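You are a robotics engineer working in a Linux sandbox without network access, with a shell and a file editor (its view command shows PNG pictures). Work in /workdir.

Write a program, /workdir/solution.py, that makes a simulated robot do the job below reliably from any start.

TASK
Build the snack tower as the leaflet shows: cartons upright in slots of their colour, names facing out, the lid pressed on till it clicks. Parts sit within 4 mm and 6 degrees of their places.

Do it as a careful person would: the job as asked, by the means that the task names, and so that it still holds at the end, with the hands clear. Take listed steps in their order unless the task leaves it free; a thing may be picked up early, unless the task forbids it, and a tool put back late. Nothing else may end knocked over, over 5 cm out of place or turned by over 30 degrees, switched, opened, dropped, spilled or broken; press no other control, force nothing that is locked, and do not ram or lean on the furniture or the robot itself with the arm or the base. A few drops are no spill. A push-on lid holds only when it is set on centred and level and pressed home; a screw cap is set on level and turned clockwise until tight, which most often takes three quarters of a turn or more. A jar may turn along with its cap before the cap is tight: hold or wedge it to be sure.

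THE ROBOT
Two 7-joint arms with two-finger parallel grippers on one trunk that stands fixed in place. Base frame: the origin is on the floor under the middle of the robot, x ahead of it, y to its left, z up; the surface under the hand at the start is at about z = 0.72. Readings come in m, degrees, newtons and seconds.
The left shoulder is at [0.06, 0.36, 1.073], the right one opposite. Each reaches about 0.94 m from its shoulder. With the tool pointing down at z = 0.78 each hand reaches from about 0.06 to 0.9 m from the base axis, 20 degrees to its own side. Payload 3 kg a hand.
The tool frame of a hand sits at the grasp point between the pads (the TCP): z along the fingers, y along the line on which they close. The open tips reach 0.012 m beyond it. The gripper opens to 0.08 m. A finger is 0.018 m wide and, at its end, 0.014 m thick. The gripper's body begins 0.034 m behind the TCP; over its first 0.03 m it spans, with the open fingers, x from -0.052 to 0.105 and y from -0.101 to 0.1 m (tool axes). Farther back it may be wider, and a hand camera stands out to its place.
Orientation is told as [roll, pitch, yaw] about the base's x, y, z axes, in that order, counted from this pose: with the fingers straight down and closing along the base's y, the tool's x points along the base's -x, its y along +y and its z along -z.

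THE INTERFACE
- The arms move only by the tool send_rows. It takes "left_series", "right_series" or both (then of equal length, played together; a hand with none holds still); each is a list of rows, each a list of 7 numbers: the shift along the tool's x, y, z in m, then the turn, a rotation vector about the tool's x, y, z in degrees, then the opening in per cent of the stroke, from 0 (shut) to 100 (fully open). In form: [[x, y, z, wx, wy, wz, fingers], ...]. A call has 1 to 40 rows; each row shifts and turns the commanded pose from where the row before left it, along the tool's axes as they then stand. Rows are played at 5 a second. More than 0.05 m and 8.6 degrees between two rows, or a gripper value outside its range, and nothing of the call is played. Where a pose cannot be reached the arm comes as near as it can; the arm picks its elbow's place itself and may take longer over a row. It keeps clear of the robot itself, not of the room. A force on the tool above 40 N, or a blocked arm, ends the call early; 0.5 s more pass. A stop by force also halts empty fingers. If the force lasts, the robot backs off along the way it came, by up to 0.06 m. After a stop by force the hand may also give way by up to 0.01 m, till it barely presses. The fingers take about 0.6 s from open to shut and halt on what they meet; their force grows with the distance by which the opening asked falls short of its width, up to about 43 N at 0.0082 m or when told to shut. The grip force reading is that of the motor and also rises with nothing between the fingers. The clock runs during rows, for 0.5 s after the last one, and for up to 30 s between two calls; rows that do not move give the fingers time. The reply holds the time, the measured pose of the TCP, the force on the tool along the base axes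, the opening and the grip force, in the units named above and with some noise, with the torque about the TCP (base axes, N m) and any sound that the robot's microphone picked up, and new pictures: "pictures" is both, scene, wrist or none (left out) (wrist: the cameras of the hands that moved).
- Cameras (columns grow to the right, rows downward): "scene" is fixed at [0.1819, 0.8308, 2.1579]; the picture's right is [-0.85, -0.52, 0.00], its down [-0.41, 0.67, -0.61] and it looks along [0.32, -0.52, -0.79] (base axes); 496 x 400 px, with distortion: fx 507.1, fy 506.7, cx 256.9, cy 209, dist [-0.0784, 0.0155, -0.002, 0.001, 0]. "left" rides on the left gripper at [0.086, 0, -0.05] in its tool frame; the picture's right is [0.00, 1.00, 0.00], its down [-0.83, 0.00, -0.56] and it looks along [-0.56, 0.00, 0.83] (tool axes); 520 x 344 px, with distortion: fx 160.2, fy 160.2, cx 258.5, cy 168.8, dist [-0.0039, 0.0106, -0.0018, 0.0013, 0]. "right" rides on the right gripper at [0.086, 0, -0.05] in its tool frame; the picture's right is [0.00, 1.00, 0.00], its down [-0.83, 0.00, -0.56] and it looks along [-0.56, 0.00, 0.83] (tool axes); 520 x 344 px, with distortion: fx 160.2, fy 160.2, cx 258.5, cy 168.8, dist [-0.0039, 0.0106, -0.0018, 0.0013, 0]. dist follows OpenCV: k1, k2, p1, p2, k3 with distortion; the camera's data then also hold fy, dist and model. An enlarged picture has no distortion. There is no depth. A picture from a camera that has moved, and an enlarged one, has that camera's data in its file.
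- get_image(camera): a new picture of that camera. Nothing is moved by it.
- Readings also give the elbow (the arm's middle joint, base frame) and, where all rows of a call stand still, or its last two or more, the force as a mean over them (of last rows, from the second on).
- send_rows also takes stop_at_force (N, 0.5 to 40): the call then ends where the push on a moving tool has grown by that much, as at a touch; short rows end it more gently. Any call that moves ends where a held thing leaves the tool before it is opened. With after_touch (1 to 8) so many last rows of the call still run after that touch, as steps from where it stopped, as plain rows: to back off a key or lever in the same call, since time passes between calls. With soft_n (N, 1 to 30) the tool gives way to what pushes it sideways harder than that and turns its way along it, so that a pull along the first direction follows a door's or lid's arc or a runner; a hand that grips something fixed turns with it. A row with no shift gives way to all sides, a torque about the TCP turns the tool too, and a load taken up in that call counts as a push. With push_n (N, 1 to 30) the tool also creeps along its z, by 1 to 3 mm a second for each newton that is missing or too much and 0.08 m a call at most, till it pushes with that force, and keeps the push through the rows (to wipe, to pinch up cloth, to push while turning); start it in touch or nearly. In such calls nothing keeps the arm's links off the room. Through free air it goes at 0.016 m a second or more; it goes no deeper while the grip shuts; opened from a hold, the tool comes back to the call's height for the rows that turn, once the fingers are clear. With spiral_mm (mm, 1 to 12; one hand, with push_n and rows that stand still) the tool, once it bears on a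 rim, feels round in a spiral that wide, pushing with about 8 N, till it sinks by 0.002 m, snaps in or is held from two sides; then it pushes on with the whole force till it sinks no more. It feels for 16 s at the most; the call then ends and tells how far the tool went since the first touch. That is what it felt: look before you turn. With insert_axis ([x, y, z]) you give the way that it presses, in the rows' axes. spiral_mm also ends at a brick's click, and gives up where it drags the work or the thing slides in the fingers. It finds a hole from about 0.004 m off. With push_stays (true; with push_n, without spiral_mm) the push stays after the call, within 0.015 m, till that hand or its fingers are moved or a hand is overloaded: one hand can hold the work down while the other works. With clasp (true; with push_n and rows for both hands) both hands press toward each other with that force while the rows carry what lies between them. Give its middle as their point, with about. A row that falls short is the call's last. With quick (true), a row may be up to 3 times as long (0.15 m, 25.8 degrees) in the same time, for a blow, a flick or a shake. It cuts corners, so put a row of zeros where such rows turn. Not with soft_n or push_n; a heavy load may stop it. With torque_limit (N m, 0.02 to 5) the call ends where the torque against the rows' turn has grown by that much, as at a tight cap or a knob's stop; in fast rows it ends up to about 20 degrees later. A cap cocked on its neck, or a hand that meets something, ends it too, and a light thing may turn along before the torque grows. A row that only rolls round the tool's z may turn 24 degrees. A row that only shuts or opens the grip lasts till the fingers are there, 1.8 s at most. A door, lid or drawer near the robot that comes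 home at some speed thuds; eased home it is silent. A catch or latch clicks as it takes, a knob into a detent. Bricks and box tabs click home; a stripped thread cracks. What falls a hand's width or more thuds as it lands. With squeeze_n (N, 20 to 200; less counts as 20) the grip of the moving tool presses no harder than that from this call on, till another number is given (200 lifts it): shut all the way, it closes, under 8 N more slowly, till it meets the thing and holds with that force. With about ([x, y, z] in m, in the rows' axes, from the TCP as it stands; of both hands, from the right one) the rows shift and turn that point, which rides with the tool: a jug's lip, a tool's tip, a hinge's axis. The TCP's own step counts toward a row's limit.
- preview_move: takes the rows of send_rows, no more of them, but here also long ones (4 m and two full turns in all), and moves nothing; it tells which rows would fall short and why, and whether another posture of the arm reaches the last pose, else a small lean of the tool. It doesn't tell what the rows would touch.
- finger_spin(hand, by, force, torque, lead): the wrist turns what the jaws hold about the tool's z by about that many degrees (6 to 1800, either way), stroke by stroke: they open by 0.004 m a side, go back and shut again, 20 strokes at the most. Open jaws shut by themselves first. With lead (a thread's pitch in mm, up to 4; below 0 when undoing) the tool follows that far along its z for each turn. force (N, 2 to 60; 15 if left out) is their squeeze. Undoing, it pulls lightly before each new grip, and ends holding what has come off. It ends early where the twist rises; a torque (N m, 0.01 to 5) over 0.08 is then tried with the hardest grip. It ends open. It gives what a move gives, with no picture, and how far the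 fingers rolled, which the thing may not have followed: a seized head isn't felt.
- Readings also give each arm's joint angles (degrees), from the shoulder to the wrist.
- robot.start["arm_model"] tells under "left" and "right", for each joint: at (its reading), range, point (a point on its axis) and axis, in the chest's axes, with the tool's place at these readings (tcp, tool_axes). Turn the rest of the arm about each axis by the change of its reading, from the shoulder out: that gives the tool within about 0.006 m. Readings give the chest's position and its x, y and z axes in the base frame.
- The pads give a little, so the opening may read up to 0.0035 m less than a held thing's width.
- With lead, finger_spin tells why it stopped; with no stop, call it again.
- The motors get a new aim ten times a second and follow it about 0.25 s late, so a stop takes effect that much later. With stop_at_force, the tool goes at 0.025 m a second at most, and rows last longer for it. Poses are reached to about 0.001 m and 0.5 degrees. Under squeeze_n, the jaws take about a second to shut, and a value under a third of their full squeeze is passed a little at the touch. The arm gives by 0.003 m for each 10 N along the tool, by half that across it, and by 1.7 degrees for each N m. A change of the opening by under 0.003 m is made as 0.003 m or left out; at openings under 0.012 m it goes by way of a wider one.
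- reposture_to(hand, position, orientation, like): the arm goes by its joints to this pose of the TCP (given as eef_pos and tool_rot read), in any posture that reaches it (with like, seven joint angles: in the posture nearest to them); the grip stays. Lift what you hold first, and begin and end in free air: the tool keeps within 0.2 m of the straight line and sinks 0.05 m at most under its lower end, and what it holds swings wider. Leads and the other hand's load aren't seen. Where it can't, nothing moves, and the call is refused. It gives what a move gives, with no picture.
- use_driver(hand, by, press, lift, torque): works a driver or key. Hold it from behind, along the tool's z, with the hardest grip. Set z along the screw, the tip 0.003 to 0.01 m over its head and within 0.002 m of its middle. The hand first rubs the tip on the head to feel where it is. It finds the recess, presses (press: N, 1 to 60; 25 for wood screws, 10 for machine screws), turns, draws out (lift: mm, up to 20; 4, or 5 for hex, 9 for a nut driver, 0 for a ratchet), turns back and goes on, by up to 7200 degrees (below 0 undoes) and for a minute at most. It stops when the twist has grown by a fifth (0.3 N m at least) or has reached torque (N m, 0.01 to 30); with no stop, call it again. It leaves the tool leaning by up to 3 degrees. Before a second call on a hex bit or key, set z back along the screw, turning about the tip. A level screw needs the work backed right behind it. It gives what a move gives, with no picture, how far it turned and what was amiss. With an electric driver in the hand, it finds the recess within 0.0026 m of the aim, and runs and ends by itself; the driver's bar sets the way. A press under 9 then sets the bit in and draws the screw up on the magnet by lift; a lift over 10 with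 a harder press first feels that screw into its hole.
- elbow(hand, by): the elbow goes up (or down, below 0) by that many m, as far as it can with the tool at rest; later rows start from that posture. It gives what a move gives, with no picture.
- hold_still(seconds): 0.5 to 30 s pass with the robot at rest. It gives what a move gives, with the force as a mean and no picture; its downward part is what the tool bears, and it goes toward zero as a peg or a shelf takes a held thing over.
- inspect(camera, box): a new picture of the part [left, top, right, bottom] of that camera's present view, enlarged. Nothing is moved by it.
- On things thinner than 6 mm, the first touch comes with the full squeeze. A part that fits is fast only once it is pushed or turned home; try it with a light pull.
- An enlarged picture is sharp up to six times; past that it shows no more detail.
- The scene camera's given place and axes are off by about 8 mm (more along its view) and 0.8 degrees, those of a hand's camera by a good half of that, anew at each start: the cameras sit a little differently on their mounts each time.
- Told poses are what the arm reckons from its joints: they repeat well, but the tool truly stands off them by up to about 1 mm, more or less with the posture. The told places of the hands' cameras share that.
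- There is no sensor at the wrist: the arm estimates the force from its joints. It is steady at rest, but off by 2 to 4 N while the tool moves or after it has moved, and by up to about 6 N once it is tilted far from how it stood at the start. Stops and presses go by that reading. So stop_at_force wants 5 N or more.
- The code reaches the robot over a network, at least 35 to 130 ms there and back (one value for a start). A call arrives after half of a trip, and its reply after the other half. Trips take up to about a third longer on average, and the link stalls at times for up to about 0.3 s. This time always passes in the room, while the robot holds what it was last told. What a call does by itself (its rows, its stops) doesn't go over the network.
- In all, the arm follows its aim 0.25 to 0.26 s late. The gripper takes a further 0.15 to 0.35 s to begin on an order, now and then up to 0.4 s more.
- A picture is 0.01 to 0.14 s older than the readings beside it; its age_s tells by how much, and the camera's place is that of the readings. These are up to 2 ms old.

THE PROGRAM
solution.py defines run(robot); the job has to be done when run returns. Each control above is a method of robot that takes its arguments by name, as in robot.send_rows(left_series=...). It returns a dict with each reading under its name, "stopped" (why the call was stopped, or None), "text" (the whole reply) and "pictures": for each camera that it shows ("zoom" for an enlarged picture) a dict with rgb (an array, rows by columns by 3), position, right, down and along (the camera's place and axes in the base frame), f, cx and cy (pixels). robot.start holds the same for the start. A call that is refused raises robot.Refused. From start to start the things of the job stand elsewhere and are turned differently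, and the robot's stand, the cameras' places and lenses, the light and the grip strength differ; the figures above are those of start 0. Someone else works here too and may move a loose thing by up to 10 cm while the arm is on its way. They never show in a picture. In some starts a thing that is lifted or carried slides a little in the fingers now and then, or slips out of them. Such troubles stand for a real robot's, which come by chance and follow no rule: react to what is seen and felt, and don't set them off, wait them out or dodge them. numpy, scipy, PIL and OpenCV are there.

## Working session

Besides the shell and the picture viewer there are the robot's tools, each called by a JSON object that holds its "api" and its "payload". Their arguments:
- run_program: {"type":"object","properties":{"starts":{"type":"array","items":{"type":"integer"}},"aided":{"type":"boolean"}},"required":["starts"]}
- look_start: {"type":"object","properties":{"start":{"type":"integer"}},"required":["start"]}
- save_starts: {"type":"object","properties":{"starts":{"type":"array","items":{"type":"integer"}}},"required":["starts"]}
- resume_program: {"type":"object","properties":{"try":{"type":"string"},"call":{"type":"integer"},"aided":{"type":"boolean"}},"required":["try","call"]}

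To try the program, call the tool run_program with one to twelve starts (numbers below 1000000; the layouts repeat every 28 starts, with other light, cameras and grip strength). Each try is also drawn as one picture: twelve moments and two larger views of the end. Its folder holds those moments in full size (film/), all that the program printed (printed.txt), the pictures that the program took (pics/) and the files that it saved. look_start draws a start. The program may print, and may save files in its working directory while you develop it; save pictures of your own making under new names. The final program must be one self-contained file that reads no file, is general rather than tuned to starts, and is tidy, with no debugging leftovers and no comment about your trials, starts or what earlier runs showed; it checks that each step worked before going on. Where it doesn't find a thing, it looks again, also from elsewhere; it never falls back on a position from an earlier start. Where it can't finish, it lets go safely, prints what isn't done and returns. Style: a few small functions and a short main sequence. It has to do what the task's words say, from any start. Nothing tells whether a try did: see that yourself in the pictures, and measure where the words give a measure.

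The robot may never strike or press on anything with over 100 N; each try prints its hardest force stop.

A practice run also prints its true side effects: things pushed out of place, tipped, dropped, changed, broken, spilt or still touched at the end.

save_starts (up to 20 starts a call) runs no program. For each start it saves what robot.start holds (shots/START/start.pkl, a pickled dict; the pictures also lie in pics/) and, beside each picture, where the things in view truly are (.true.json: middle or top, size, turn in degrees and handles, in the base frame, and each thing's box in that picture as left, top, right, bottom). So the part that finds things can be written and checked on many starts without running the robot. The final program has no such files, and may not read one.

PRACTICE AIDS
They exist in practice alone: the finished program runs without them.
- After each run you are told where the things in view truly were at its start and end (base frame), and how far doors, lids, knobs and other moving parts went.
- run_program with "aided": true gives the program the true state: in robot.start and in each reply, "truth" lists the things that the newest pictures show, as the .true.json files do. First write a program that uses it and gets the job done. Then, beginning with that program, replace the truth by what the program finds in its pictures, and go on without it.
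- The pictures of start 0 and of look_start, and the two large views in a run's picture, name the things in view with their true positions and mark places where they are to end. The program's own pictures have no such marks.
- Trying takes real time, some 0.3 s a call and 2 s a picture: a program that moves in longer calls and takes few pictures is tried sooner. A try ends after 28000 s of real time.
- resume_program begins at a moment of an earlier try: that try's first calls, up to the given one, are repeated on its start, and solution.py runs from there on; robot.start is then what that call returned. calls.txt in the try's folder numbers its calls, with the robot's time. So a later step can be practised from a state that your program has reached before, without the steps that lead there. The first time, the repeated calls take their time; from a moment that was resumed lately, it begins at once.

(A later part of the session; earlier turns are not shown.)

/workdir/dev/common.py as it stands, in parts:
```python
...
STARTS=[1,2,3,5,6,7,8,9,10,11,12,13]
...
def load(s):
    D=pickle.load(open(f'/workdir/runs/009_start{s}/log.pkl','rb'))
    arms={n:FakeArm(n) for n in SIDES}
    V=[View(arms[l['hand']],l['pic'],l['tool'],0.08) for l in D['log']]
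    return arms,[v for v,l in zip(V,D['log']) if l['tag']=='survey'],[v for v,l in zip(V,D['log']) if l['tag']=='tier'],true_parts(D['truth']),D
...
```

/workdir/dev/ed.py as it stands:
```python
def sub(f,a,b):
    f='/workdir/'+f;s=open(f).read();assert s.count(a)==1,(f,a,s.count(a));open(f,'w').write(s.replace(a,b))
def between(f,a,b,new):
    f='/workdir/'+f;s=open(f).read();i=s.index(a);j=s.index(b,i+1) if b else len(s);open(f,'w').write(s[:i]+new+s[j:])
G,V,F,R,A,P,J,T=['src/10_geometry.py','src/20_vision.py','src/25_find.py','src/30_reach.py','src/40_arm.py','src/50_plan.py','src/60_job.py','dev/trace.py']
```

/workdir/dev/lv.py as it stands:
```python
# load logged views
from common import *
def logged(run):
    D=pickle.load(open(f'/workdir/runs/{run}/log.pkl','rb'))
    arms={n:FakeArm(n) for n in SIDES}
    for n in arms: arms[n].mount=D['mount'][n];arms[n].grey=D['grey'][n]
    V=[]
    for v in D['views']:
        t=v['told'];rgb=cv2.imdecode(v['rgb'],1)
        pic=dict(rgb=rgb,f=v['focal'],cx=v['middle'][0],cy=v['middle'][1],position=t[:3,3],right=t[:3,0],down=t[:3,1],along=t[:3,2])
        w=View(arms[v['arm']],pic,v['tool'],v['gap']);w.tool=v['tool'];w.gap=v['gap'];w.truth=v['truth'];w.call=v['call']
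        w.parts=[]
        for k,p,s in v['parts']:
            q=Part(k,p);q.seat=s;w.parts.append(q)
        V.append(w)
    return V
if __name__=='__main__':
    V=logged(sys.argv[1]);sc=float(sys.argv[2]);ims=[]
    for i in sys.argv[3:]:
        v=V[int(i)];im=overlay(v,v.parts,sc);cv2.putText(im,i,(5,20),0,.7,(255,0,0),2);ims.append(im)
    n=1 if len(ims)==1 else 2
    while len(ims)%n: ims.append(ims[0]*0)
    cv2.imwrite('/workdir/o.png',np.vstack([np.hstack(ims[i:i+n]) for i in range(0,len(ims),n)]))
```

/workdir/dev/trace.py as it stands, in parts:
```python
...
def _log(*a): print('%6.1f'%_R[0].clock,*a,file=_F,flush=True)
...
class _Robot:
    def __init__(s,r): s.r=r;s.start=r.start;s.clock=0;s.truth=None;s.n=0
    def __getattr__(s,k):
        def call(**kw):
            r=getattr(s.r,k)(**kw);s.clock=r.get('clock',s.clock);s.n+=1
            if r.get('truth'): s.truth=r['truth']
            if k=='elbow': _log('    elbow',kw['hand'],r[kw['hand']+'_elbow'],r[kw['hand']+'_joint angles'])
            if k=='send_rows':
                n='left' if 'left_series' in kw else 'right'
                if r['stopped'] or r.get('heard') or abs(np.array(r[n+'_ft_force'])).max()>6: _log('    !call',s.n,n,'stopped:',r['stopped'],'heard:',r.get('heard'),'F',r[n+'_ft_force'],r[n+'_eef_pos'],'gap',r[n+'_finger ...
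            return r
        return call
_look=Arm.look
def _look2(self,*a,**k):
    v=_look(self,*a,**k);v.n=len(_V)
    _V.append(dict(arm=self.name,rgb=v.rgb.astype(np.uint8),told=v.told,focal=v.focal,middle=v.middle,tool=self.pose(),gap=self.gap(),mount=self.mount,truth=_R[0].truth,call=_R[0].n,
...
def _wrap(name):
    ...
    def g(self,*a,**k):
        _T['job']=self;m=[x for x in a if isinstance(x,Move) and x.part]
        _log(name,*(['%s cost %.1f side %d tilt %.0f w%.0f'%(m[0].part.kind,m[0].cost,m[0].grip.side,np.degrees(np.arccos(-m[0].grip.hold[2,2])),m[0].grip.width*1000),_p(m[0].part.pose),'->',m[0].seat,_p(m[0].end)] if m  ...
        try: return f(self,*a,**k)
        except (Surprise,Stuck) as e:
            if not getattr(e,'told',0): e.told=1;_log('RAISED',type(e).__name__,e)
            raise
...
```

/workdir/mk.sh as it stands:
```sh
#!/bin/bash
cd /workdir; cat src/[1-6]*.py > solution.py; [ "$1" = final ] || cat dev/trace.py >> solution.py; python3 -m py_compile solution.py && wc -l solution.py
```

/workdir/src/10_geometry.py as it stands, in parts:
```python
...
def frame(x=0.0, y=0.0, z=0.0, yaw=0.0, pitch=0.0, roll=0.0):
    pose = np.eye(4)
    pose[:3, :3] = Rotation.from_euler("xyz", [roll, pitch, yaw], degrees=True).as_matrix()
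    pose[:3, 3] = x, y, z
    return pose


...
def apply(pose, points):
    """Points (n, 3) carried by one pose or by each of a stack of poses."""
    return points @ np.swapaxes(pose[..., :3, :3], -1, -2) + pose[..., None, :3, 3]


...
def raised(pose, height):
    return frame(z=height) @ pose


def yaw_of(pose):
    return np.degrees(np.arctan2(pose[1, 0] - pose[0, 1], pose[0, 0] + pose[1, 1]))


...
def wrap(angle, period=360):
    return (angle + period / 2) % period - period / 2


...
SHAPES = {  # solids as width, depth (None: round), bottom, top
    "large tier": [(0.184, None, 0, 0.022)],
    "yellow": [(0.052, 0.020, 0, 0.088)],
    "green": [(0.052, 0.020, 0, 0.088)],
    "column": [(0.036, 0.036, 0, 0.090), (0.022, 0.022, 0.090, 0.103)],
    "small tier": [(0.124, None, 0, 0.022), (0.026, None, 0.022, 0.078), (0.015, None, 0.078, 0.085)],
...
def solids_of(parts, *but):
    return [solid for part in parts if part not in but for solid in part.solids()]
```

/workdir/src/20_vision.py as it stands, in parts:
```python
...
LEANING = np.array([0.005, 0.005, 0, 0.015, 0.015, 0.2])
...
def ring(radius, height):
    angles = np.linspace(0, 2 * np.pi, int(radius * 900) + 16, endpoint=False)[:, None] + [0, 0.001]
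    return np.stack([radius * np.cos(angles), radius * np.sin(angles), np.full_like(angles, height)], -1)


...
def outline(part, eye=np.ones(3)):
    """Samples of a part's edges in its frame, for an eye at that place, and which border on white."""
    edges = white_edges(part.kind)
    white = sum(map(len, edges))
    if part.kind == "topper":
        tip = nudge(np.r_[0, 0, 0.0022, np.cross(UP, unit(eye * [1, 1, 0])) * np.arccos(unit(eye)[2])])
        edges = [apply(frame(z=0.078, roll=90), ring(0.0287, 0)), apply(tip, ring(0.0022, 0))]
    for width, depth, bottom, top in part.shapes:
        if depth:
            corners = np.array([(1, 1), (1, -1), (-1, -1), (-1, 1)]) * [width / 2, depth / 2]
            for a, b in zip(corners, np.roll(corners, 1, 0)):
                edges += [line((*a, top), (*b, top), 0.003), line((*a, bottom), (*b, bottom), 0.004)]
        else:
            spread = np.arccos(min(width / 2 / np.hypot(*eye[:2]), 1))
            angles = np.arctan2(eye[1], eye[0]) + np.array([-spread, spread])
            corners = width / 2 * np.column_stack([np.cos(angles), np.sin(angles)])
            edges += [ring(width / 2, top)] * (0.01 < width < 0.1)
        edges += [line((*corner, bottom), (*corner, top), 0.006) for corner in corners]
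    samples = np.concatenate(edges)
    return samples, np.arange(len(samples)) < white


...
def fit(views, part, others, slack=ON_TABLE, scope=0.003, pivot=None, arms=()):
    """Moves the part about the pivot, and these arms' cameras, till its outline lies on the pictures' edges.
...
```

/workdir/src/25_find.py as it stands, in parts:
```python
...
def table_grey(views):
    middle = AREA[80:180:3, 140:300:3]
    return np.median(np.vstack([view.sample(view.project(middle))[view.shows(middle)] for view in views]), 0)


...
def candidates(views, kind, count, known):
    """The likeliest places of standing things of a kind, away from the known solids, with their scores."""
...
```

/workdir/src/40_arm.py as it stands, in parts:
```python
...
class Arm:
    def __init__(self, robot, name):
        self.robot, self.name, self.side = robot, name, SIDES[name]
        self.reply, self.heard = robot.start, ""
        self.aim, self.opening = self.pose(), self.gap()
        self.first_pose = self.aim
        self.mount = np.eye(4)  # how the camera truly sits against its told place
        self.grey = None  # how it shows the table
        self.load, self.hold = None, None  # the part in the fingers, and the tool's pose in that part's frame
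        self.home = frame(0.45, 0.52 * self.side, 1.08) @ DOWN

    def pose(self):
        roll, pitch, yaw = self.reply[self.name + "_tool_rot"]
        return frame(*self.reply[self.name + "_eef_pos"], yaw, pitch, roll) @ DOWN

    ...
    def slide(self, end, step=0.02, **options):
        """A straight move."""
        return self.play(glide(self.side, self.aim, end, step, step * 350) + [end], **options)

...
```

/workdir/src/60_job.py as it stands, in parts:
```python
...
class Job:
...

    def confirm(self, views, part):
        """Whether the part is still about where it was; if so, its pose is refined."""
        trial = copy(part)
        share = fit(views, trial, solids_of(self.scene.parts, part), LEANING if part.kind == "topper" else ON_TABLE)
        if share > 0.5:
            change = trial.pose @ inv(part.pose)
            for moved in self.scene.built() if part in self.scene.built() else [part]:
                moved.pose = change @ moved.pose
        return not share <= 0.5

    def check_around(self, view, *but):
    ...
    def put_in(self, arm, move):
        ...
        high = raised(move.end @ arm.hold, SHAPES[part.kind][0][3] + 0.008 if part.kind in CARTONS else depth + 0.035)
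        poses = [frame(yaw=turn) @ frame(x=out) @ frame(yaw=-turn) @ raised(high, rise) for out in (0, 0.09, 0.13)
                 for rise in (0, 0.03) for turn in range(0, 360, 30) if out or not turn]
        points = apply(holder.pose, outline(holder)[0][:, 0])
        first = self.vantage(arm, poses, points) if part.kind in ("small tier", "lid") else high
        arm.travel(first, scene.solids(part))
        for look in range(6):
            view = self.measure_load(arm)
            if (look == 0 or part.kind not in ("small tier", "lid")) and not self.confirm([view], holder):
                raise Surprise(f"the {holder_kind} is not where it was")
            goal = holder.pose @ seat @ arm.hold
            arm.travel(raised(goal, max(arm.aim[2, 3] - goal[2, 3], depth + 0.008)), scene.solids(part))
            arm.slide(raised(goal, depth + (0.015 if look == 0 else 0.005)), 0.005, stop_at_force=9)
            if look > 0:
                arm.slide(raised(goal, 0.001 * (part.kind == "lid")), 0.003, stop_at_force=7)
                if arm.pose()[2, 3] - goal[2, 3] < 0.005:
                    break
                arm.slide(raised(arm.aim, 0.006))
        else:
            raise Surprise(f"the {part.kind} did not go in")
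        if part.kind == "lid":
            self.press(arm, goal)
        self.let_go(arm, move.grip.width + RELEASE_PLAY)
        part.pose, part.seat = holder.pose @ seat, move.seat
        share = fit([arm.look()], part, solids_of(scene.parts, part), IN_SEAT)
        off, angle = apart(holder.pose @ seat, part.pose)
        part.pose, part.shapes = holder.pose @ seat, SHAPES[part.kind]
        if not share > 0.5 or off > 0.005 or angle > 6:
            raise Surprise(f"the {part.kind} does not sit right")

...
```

View /workdir/runs/015_start12/film.png

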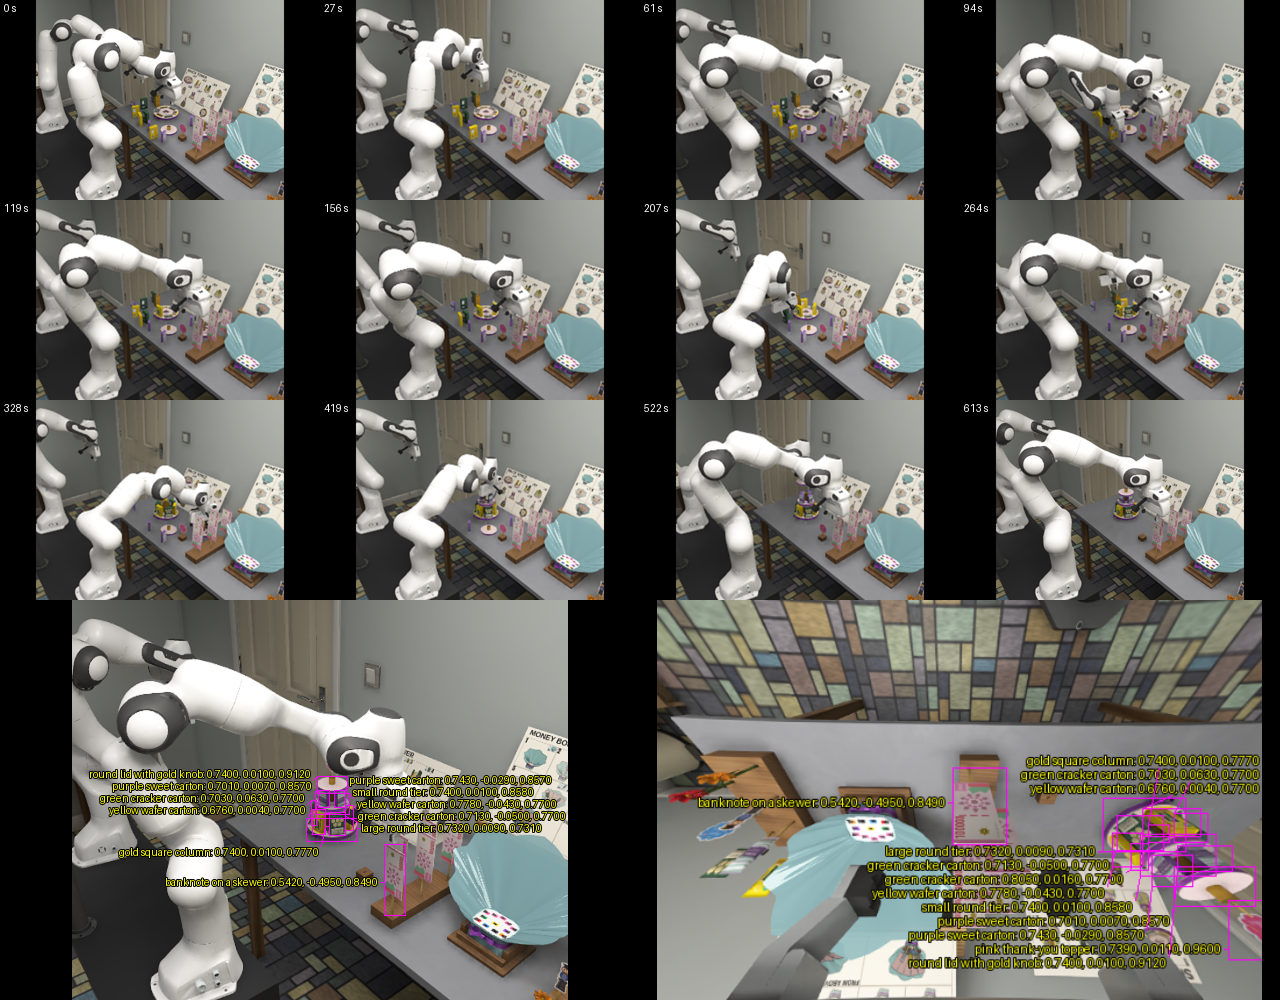

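```bash
cd /workdir/dev && python3 lv.py 015_start12 1.5 66 67 68 69 36 60
```

```text
(no output)
```

View /workdir/o.png

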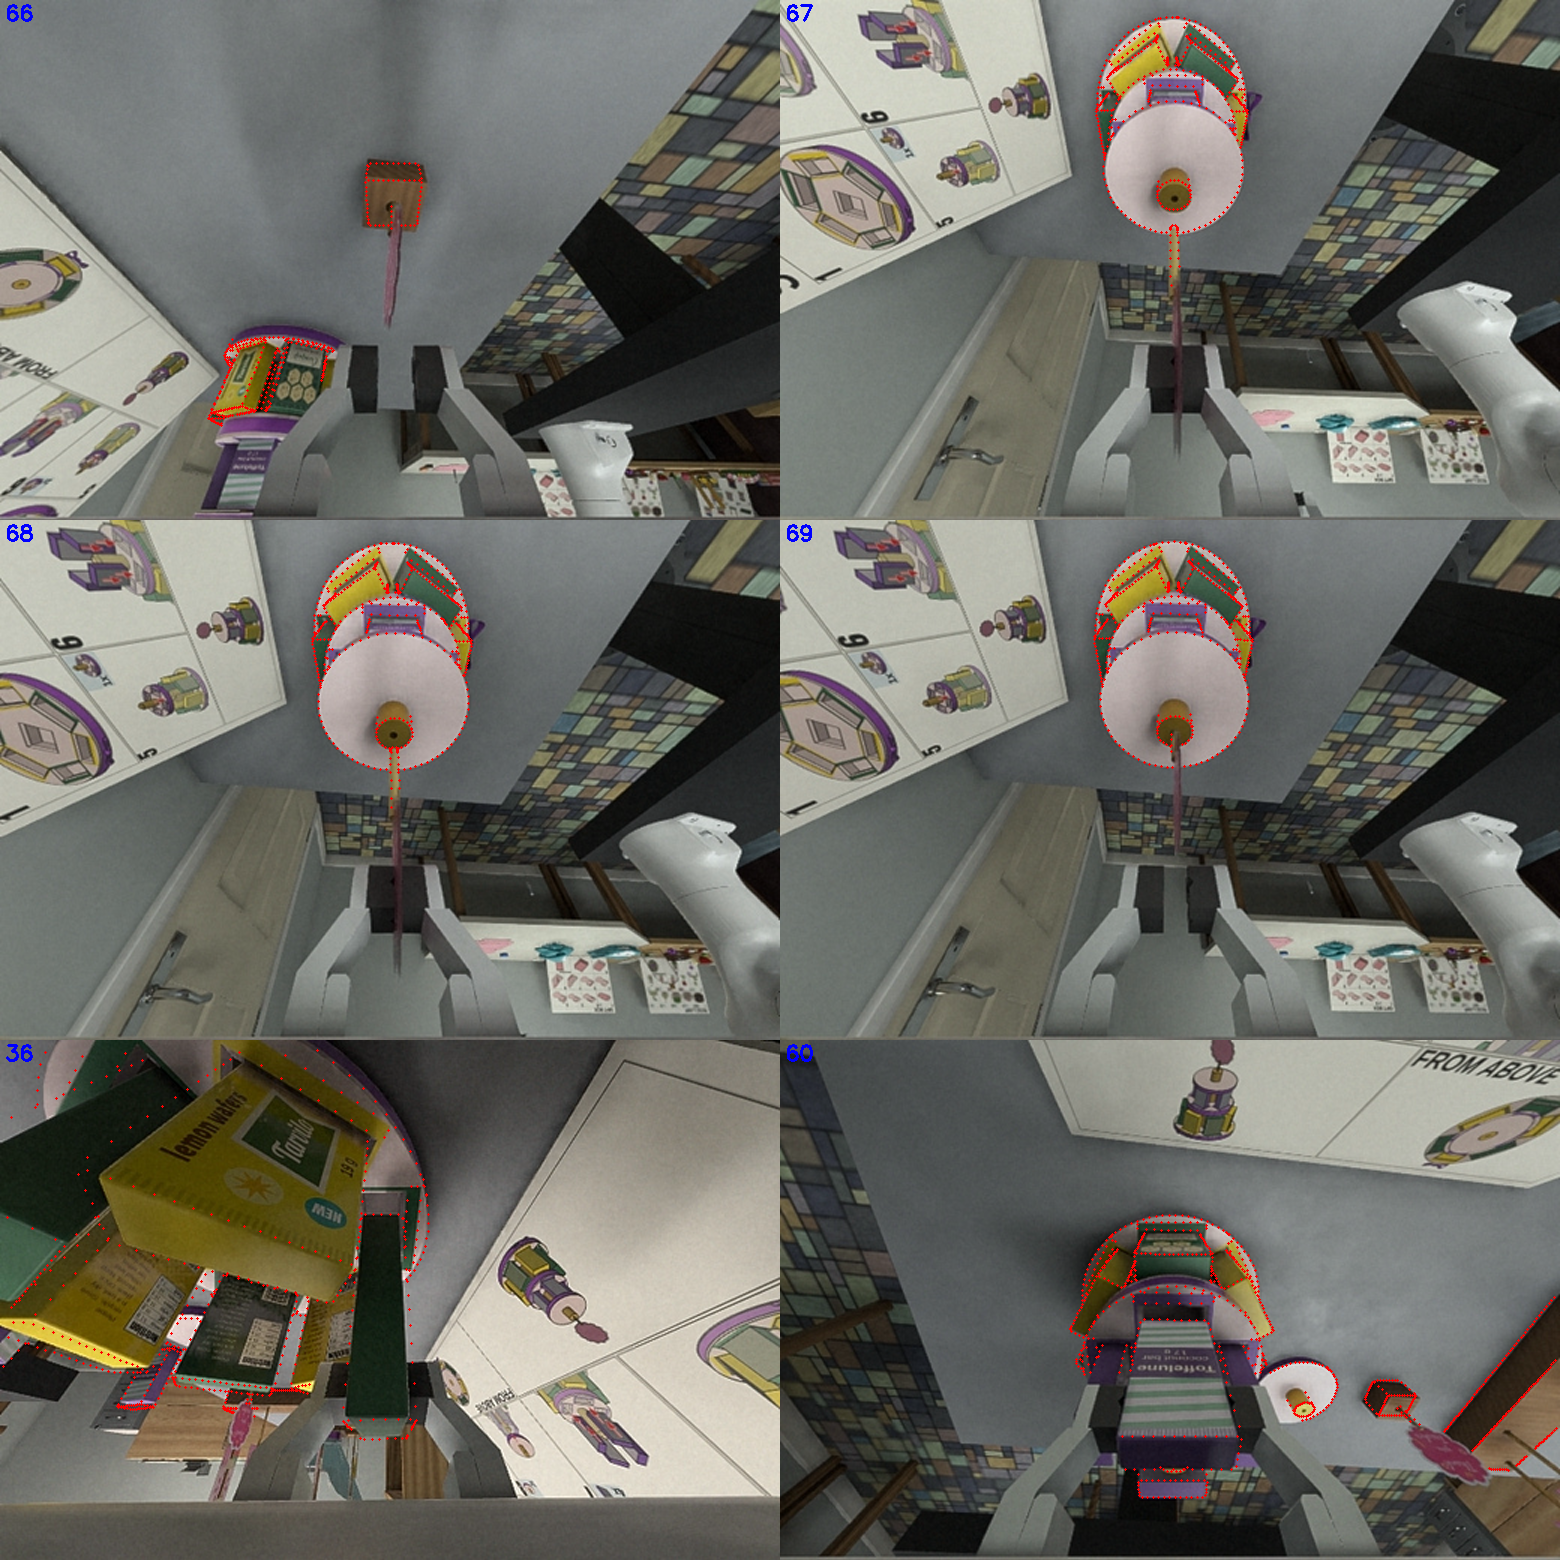

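```bash
cd /workdir/dev && python3 - <<'E'
from ed import *
sub(V,"edges = [apply(frame(z=0.078, roll=90), ring(0.0287, 0)),","edges = [apply(frame(y=np.sign(eye[1]) * 0.0007, z=0.078, roll=90), ring(0.0287, 0)),\n                ")
sub(A,"0.52 * self.side, 1.08)","0.52 * self.side, 1.11)")
sub(J,"def confirm(self, views, part):","def confirm(self, views, part, least=0.5):")
sub(J,"        return not share <= 0.5\n","        return not share <= least\n")
sub(J,'''            if (look == 0 or part.kind not in ("small tier", "lid")) and not self.confirm([view], holder):
''','''            if (look == 0 or part.kind not in ("small tier", "lid")) and not self.confirm([view], holder, 0 if look else 0.35):
''')
sub(J,'arm.slide(raised(goal, 0.001 * (part.kind == "lid")), 0.003, stop_at_force=7)','arm.slide(raised(goal, {"lid": 0.001, "topper": -0.002}.get(part.kind, 0)), 0.003, stop_at_force=7)')
sub(J,"if not share > 0.5 or off > 0.005","if share < 0.4 or off > 0.005")
sub(T,"np.degrees(np.arccos(-m[0].grip.hold[2,2]))","np.degrees(np.arccos(min(1,-m[0].grip.hold[2,2])))")
sub(T,"            if r.get('truth'): s.truth=r['truth']\n","""            if r.get('truth'):
                s.truth=r['truth'];job=_T.get('job')
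                for t in s.truth:
                    if t['name'].split()[0] not in _KIND: continue
                    c=np.array(t['centre']);old=[o for n,o in s.seen if n==t['name']]
                    if not old or min(np.linalg.norm(c-o) for o in old)>.004:
                        s.seen.append((t['name'],c))
                        if s.n>18 and min(np.linalg.norm(a.pose()[:3,3]-c)-.07*(a.load is not None)-.095*(a.load is None and c[2]>.768) for a in job.arms.values())>0:
                            _log('MOVED call',s.n,t['name'],t['centre'],t['yaw'],'tilt',t.get('tilt'))
""")
sub(T,"s.truth=None;s.n=0","s.truth=None;s.n=0;s.seen=[]")
E
cd .. && ./mk.sh && cd dev && cat > t_top.py <<'E'
from common import *
for s in STARTS:
    arms,S,C,T,D=load(s);M=pickle.load(open('mounts.pkl','rb'))
    for n in arms: arms[n].mount=M[s][n] if not isinstance(M[s][n],tuple) else M[s][n][0];arms[n].grey=table_grey([v for v in S if v.arm is arms[n]])
    t=[p for p in T if p.kind=='topper'][0]
    for p,sc in candidates(S,'topper',1,solids_of(T,t)):
        p.pose=raised(p.pose,.006);r=fit(S,p,solids_of(T,t),scope=.004);r2=fit(S+C,p,solids_of(T,t)+[(raised(p.pose,-.006),SHAPES['stand'][0])],LEANING)
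        print(s,'%.2f %.2f %.2f'%(sc,r,r2),((apply(p.pose,np.array([[0,0,.0545]]))[0]-t.pose[:3,3])[:2]*1000).round(1),round(wrap(yaw_of(p.pose)-yaw_of(t.pose),180)))
E
OMP_NUM_THREADS=1 python3 t_top.py
```

```text
1269 solution.py
1 0.47 0.72 0.83 [ 0.6 -1.1] 1
2 0.50 0.67 0.83 [-0.  -0.7] 1
3 0.54 0.69 0.82 [ 0.5 -1.8] 1
5 0.53 0.66 0.82 [-0.4  0.1] 4
6 0.48 0.71 0.88 [-0.   0.1] 2
7 0.51 0.66 0.76 [-0.2 -2.6] -2
8 0.46 0.75 0.87 [ 1.2 -0.4] 2
9 0.49 0.75 0.88 [-0.8 -0.7] -2
10 0.53 0.71 0.86 [ 0.  -1.8] -1
11 0.53 0.76 0.91 [ 0.2 -0.5] 1
12 0.51 0.74 0.90 [-1.3  0.9] 0
13 0.52 0.69 0.80 [-0.5 -0.9] 0
```

{"api": "run_program", "payload": {"starts": [1,2,3,5,6,7], "aided": true}}

```text
start 1: the program ran to its end; ended at 773 s after 398 calls; force stops 0; side effects: st wafer1 broken; st cracker1 broken; st wafer2 broken; st cracker2 broken; st wafer3 broken; picture: runs/016_start1/film.png
truly, at the start (base frame, m): large round tier middle [0.796, -0.02, 0.731], turned -90.0 degrees; yellow wafer carton middle [0.667, 0.19, 0.764], turned 92.0 degrees; green cracker carton middle [0.838, 0.265, 0.764], turned -73.0 degrees; yellow wafer carton middle [0.784, 0.208, 0.764], turned -120.0 degrees; green cracker carton middle [0.737, 0.132, 0.764], turned 175.0 degrees; yellow wafer carton middle [0.719, 0.256, 0.764], turned -145.0 degrees; green cracker carton middle [0.601, 0.002, 0.764], turned -66.0 degrees; gold square column middle [0.897, 0.137, 0.771], turned 105.0 degrees; small round tier middle [0.827, -0.316, 0.762], turned -85.0 degrees; purple sweet carton middle [0.673, -0.388, 0.755], turned 166.0 degrees; purple sweet carton middle [0.732, -0.173, 0.755], turned 62.0 degrees; purple sweet carton middle [0.647, -0.084, 0.755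], turned -34.0 degrees; purple sweet carton middle [0.599, -0.347, 0.755], turned -70.0 degrees; pink thank-you topper middle [0.676, -0.295, 0.78], turned -90.0 degrees; round lid with gold knob middle [0.629, -0.177, 0.738], turned -89.0 degrees; banknote on a skewer middle [0.652, -0.45, 0.849], turned -90.0 degrees
truly, at the end (base frame, m): large round tier middle [0.725, 0.006, 0.731], turned -126.0 degrees; yellow wafer carton middle [0.725, -0.065, 0.77], turned -7.0 degrees; green cracker carton middle [0.74, 0.064, 0.77], turned 173.0 degrees; yellow wafer carton middle [0.791, 0.027, 0.77], turned 113.0 degrees; green cracker carton middle [0.672, -0.025, 0.77], turned -67.0 degrees; yellow wafer carton middle [0.681, 0.039, 0.77], turned -126.0 degrees; green cracker carton middle [0.785, -0.039, 0.77], turned 53.0 degrees; gold square column middle [0.733, 0.0, 0.777], turned -37.0 degrees; small round tier middle [0.733, 0.001, 0.858], turned 143.0 degrees; purple sweet carton middle [0.756, 0.032, 0.857], turned 143.0 degrees; purple sweet carton middle [0.701, 0.024, 0.857], turned -127.0 degrees; purple sweet carton middle [0.709, -0.03, 0.857], turned -37.0 degrees; purple sweet carton middle [0.764, -0.022, 0.857], turned 53.0 degrees; pink thank-you topper middle [0.676, -0.295, 0.78], turned -90.0 degrees; round lid with gold knob middle [0.733, 0.001, 0.913], turned 143.0 degrees; banknote on a skewer middle [0.592, -0.495, 0.849], turned -90.0 degrees
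the topper is not where it was
Not done: not found: yellow, purple
real 864s cpu 45s views 105

start 2: the program ran to its end; ended at 693 s after 346 calls; force stops 0; side effects: st wafer1 broken; st cracker2 broken; picture: runs/016_start2/film.png
truly, at the start (base frame, m): large round tier middle [0.746, 0.08, 0.731], turned -90.0 degrees; yellow wafer carton middle [0.691, 0.209, 0.764], turned -2.0 degrees; green cracker carton middle [0.53, 0.341, 0.764], turned 26.0 degrees; yellow wafer carton middle [0.607, 0.223, 0.764], turned -1.0 degrees; green cracker carton middle [0.572, 0.167, 0.764], turned 21.0 degrees; yellow wafer carton middle [0.784, 0.317, 0.764], turned 124.0 degrees; green cracker carton middle [0.627, 0.307, 0.764], turned -132.0 degrees; gold square column middle [0.828, 0.235, 0.771], turned -19.0 degrees; small round tier middle [0.77, -0.149, 0.762], turned -10.0 degrees; purple sweet carton middle [0.553, 0.022, 0.755], turned 14.0 degrees; purple sweet carton middle [0.789, -0.051, 0.755], turned 172.0 degrees; purple sweet carton middle [0.509, 0.1, 0.755], turned -175.0 degrees; purple sweet carton middle [0.611, -0.276, 0.755], turned -110.0 degrees; pink thank-you topper middle [0.626, -0.195, 0.78], turned -90.0 degrees; round lid with gold knob middle [0.597, -0.077, 0.738], turned -90.0 degrees; banknote on a skewer middle [0.602, -0.35, 0.849], turned -90.0 degrees
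truly, at the end (base frame, m): large round tier middle [0.746, 0.081, 0.731], turned -89.0 degrees; yellow wafer carton middle [0.786, 0.137, 0.77], turned 151.0 degrees; green cracker carton middle [0.819, 0.081, 0.77], turned 90.0 degrees; yellow wafer carton middle [0.689, 0.08, 0.77], turned -90.0 degrees; green cracker carton middle [0.721, 0.023, 0.77], turned -30.0 degrees; yellow wafer carton middle [0.788, 0.024, 0.77], turned 30.0 degrees; green cracker carton middle [0.721, 0.137, 0.77], turned -150.0 degrees; gold square column middle [0.755, 0.081, 0.777], turned -180.0 degrees; small round tier middle [0.755, 0.081, 0.858], turned -90.0 degrees; purple sweet carton middle [0.755, 0.042, 0.857], turned 0.0 degrees; purple sweet carton middle [0.716, 0.081, 0.857], turned -90.0 degrees; purple sweet carton middle [0.754, 0.12, 0.857], turned -180.0 degrees; purple sweet carton middle [0.794, 0.082, 0.857], turned 90.0 degrees; pink thank-you topper middle [0.755, 0.082, 0.961], turned 1.0 degrees; round lid with gold knob middle [0.755, 0.082, 0.913], turned -95.0 degrees; banknote on a skewer middle [0.542, -0.395, 0.849], turned -90.0 degrees
the yellow slipped out
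the purple does not stand where it was set down
The tower is built.
real 754s cpu 28s views 92

start 3: the program ran to its end; ended at 693 s after 356 calls; force stops 0; side effects: none; picture: runs/016_start3/film.png
truly, at the start (base frame, m): large round tier middle [0.755, -0.103, 0.731], turned -3.0 degrees; yellow wafer carton middle [0.577, 0.124, 0.764], turned -70.0 degrees; green cracker carton middle [0.649, 0.103, 0.764], turned 68.0 degrees; yellow wafer carton middle [0.802, 0.049, 0.764], turned -63.0 degrees; green cracker carton middle [0.583, 0.05, 0.764], turned 101.0 degrees; yellow wafer carton middle [0.599, -0.109, 0.764], turned 38.0 degrees; green cracker carton middle [0.894, 0.102, 0.764], turned 62.0 degrees; gold square column middle [0.609, -0.19, 0.771], turned -107.0 degrees; small round tier middle [0.79, -0.41, 0.762], turned 165.0 degrees; purple sweet carton middle [0.807, -0.241, 0.755], turned -22.0 degrees; purple sweet carton middle [0.741, -0.253, 0.755], turned -25.0 degrees; purple sweet carton middle [0.669, -0.428, 0.755], turned -46.0 degrees; purple sweet carton middle [0.809, -0.298, 0.755], turned -166.0 degrees; pink thank-you topper middle [0.626, -0.395, 0.78], turned -90.0 degrees; round lid with gold knob middle [0.607, -0.288, 0.738], turned -90.0 degrees; banknote on a skewer middle [0.542, -0.595, 0.849], turned -90.0 degrees
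truly, at the end (base frame, m): large round tier middle [0.755, -0.103, 0.731], turned -3.0 degrees; yellow wafer carton middle [0.752, -0.16, 0.77], turned -3.0 degrees; green cracker carton middle [0.81, -0.131, 0.77], turned 57.0 degrees; yellow wafer carton middle [0.702, -0.059, 0.77], turned -123.0 degrees; green cracker carton middle [0.759, -0.03, 0.77], turned 176.0 degrees; yellow wafer carton middle [0.814, -0.066, 0.77], turned 118.0 degrees; green cracker carton middle [0.698, -0.125, 0.77], turned -64.0 degrees; gold square column middle [0.755, -0.095, 0.777], turned -3.0 degrees; small round tier middle [0.755, -0.096, 0.858], turned -93.0 degrees; purple sweet carton middle [0.753, -0.134, 0.857], turned -3.0 degrees; purple sweet carton middle [0.716, -0.093, 0.857], turned -93.0 degrees; purple sweet carton middle [0.758, -0.057, 0.857], turned 177.0 degrees; purple sweet carton middle [0.794, -0.097, 0.857], turned 87.0 degrees; pink thank-you topper middle [0.754, -0.095, 0.96], turned 131.0 degrees; round lid with gold knob middle [0.755, -0.096, 0.912], turned -142.0 degrees; banknote on a skewer middle [0.542, -0.595, 0.849], turned -90.0 degrees
the yellow is not where it was
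the yellow is not where it was
The tower is built.
real 771s cpu 28s views 94

start 5: the program ran to its end; ended at 587 s after 303 calls; force stops 0; side effects: none; picture: runs/016_start5/film.png
truly, at the start (base frame, m): large round tier middle [0.696, -0.02, 0.731], turned -90.0 degrees; yellow wafer carton middle [0.531, 0.182, 0.764], turned -41.0 degrees; green cracker carton middle [0.47, 0.0, 0.764], turned 50.0 degrees; yellow wafer carton middle [0.778, 0.108, 0.764], turned -11.0 degrees; green cracker carton middle [0.737, 0.217, 0.764], turned -141.0 degrees; yellow wafer carton middle [0.494, 0.071, 0.764], turned 127.0 degrees; green cracker carton middle [0.555, -0.014, 0.764], turned -36.0 degrees; gold square column middle [0.667, 0.22, 0.771], turned 81.0 degrees; small round tier middle [0.699, -0.27, 0.762], turned -101.0 degrees; purple sweet carton middle [0.606, 0.11, 0.755], turned -43.0 degrees; purple sweet carton middle [0.746, -0.162, 0.755], turned 155.0 degrees; purple sweet carton middle [0.517, -0.263, 0.755], turned 8.0 degrees; purple sweet carton middle [0.519, -0.38, 0.755], turned 22.0 degrees; pink thank-you topper middle [0.576, -0.296, 0.78], turned -90.0 degrees; round lid with gold knob middle [0.519, -0.135, 0.738], turned 2.0 degrees; banknote on a skewer middle [0.552, -0.45, 0.849], turned -90.0 degrees
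truly, at the end (base frame, m): large round tier middle [0.696, -0.02, 0.731], turned -90.0 degrees; yellow wafer carton middle [0.737, 0.037, 0.77], turned 150.0 degrees; green cracker carton middle [0.672, -0.076, 0.77], turned -30.0 degrees; yellow wafer carton middle [0.64, -0.02, 0.77], turned -90.0 degrees; green cracker carton middle [0.673, 0.036, 0.77], turned -150.0 degrees; yellow wafer carton middle [0.738, -0.076, 0.77], turned 30.0 degrees; green cracker carton middle [0.771, -0.02, 0.77], turned 90.0 degrees; gold square column middle [0.705, -0.02, 0.777], turned 90.0 degrees; small round tier middle [0.705, -0.021, 0.858], turned -91.0 degrees; purple sweet carton middle [0.706, 0.018, 0.857], turned 180.0 degrees; purple sweet carton middle [0.744, -0.021, 0.857], turned 89.0 degrees; purple sweet carton middle [0.666, -0.02, 0.857], turned -91.0 degrees; purple sweet carton middle [0.705, -0.059, 0.857], turned 0.0 degrees; pink thank-you topper middle [0.704, -0.02, 0.96], turned -92.0 degrees; round lid with gold knob middle [0.705, -0.021, 0.912], turned 89.0 degrees; banknote on a skewer middle [0.492, -0.495, 0.849], turned -90.0 degrees
The tower is built.
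real 674s cpu 23s views 76

start 6: the program ran to its end; ended at 568 s after 290 calls; force stops 0; side effects: none; picture: runs/016_start6/film.png
truly, at the start (base frame, m): large round tier middle [0.776, -0.003, 0.731], turned 90.0 degrees; yellow wafer carton middle [0.571, -0.143, 0.764], turned -21.0 degrees; green cracker carton middle [0.54, -0.218, 0.764], turned -86.0 degrees; yellow wafer carton middle [0.624, 0.007, 0.764], turned -142.0 degrees; green cracker carton middle [0.589, 0.16, 0.764], turned 72.0 degrees; yellow wafer carton middle [0.801, 0.171, 0.764], turned -26.0 degrees; green cracker carton middle [0.776, -0.154, 0.764], turned -157.0 degrees; gold square column middle [0.604, -0.062, 0.771], turned -96.0 degrees; small round tier middle [0.909, -0.419, 0.762], turned -165.0 degrees; purple sweet carton middle [0.715, -0.438, 0.755], turned 39.0 degrees; purple sweet carton middle [0.684, -0.158, 0.755], turned 106.0 degrees; purple sweet carton middle [0.623, -0.483, 0.755], turned 1.0 degrees; purple sweet carton middle [0.803, -0.247, 0.755], turned -133.0 degrees; pink thank-you topper middle [0.676, -0.395, 0.78], turned -90.0 degrees; round lid with gold knob middle [0.639, -0.265, 0.738], turned -102.0 degrees; banknote on a skewer middle [0.652, -0.55, 0.849], turned -90.0 degrees
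truly, at the end (base frame, m): large round tier middle [0.747, -0.042, 0.731], turned 91.0 degrees; yellow wafer carton middle [0.803, -0.041, 0.77], turned 91.0 degrees; green cracker carton middle [0.673, -0.043, 0.77], turned -89.0 degrees; yellow wafer carton middle [0.707, -0.099, 0.77], turned -29.0 degrees; green cracker carton middle [0.77, 0.014, 0.77], turned 151.0 degrees; yellow wafer carton middle [0.705, 0.014, 0.77], turned -149.0 degrees; green cracker carton middle [0.772, -0.098, 0.77], turned 31.0 degrees; gold square column middle [0.738, -0.042, 0.777], turned -90.0 degrees; small round tier middle [0.739, -0.042, 0.858], turned -180.0 degrees; purple sweet carton middle [0.777, -0.042, 0.857], turned 90.0 degrees; purple sweet carton middle [0.739, -0.081, 0.857], turned 0.0 degrees; purple sweet carton middle [0.7, -0.042, 0.857], turned -90.0 degrees; purple sweet carton middle [0.739, -0.003, 0.857], turned -180.0 degrees; pink thank-you topper middle [0.738, -0.044, 0.96], turned -136.0 degrees; round lid with gold knob middle [0.739, -0.042, 0.912], turned -57.0 degrees; banknote on a skewer middle [0.592, -0.595, 0.849], turned -90.0 degrees
The tower is built.
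real 650s cpu 22s views 72

start 7: the program ran to its end; ended at 611 s after 310 calls; force stops 0; side effects: st topper is still touched; picture: runs/016_start7/film.png
truly, at the start (base frame, m): large round tier middle [0.696, -0.07, 0.731], turned -90.0 degrees; yellow wafer carton middle [0.654, 0.176, 0.764], turned 108.0 degrees; green cracker carton middle [0.606, 0.17, 0.764], turned -89.0 degrees; yellow wafer carton middle [0.517, 0.083, 0.764], turned -135.0 degrees; green cracker carton middle [0.605, 0.061, 0.764], turned 164.0 degrees; yellow wafer carton middle [0.759, 0.167, 0.764], turned -33.0 degrees; green cracker carton middle [0.743, 0.067, 0.764], turned 30.0 degrees; gold square column middle [0.514, -0.001, 0.771], turned -21.0 degrees; small round tier middle [0.76, -0.4, 0.762], turned 95.0 degrees; purple sweet carton middle [0.466, -0.104, 0.755], turned -10.0 degrees; purple sweet carton middle [0.549, -0.095, 0.755], turned -7.0 degrees; purple sweet carton middle [0.475, -0.162, 0.755], turned 105.0 degrees; purple sweet carton middle [0.479, -0.359, 0.755], turned -90.0 degrees; pink thank-you topper middle [0.576, -0.345, 0.78], turned -90.0 degrees; round lid with gold knob middle [0.574, -0.226, 0.738], turned -91.0 degrees; banknote on a skewer middle [0.552, -0.5, 0.849], turned -90.0 degrees
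truly, at the end (base frame, m): large round tier middle [0.696, -0.07, 0.731], turned -90.0 degrees; yellow wafer carton middle [0.738, -0.126, 0.77], turned 30.0 degrees; green cracker carton middle [0.672, -0.013, 0.77], turned -151.0 degrees; yellow wafer carton middle [0.737, -0.013, 0.77], turned 150.0 degrees; green cracker carton middle [0.77, -0.069, 0.77], turned 90.0 degrees; yellow wafer carton middle [0.64, -0.07, 0.77], turned -90.0 degrees; green cracker carton middle [0.672, -0.126, 0.77], turned -30.0 degrees; gold square column middle [0.705, -0.069, 0.777], turned 180.0 degrees; small round tier middle [0.706, -0.069, 0.858], turned 0.0 degrees; purple sweet carton middle [0.706, -0.108, 0.857], turned 0.0 degrees; purple sweet carton middle [0.667, -0.069, 0.857], turned -90.0 degrees; pink thank-you topper middle [0.45, -0.519, 1.069], turned 0.0 degrees; round lid with gold knob middle [0.706, -0.069, 0.912], turned 174.0 degrees; banknote on a skewer middle [0.492, -0.545, 0.849], turned -90.0 degrees; banknote on a skewer middle [0.552, -0.5, 0.849], turned -90.0 degrees; banknote on a skewer middle [0.612, -0.545, 0.849], turned -90.0 degrees
the topper did not go in
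Not done: still holding topper
real 742s cpu 22s views 73
```

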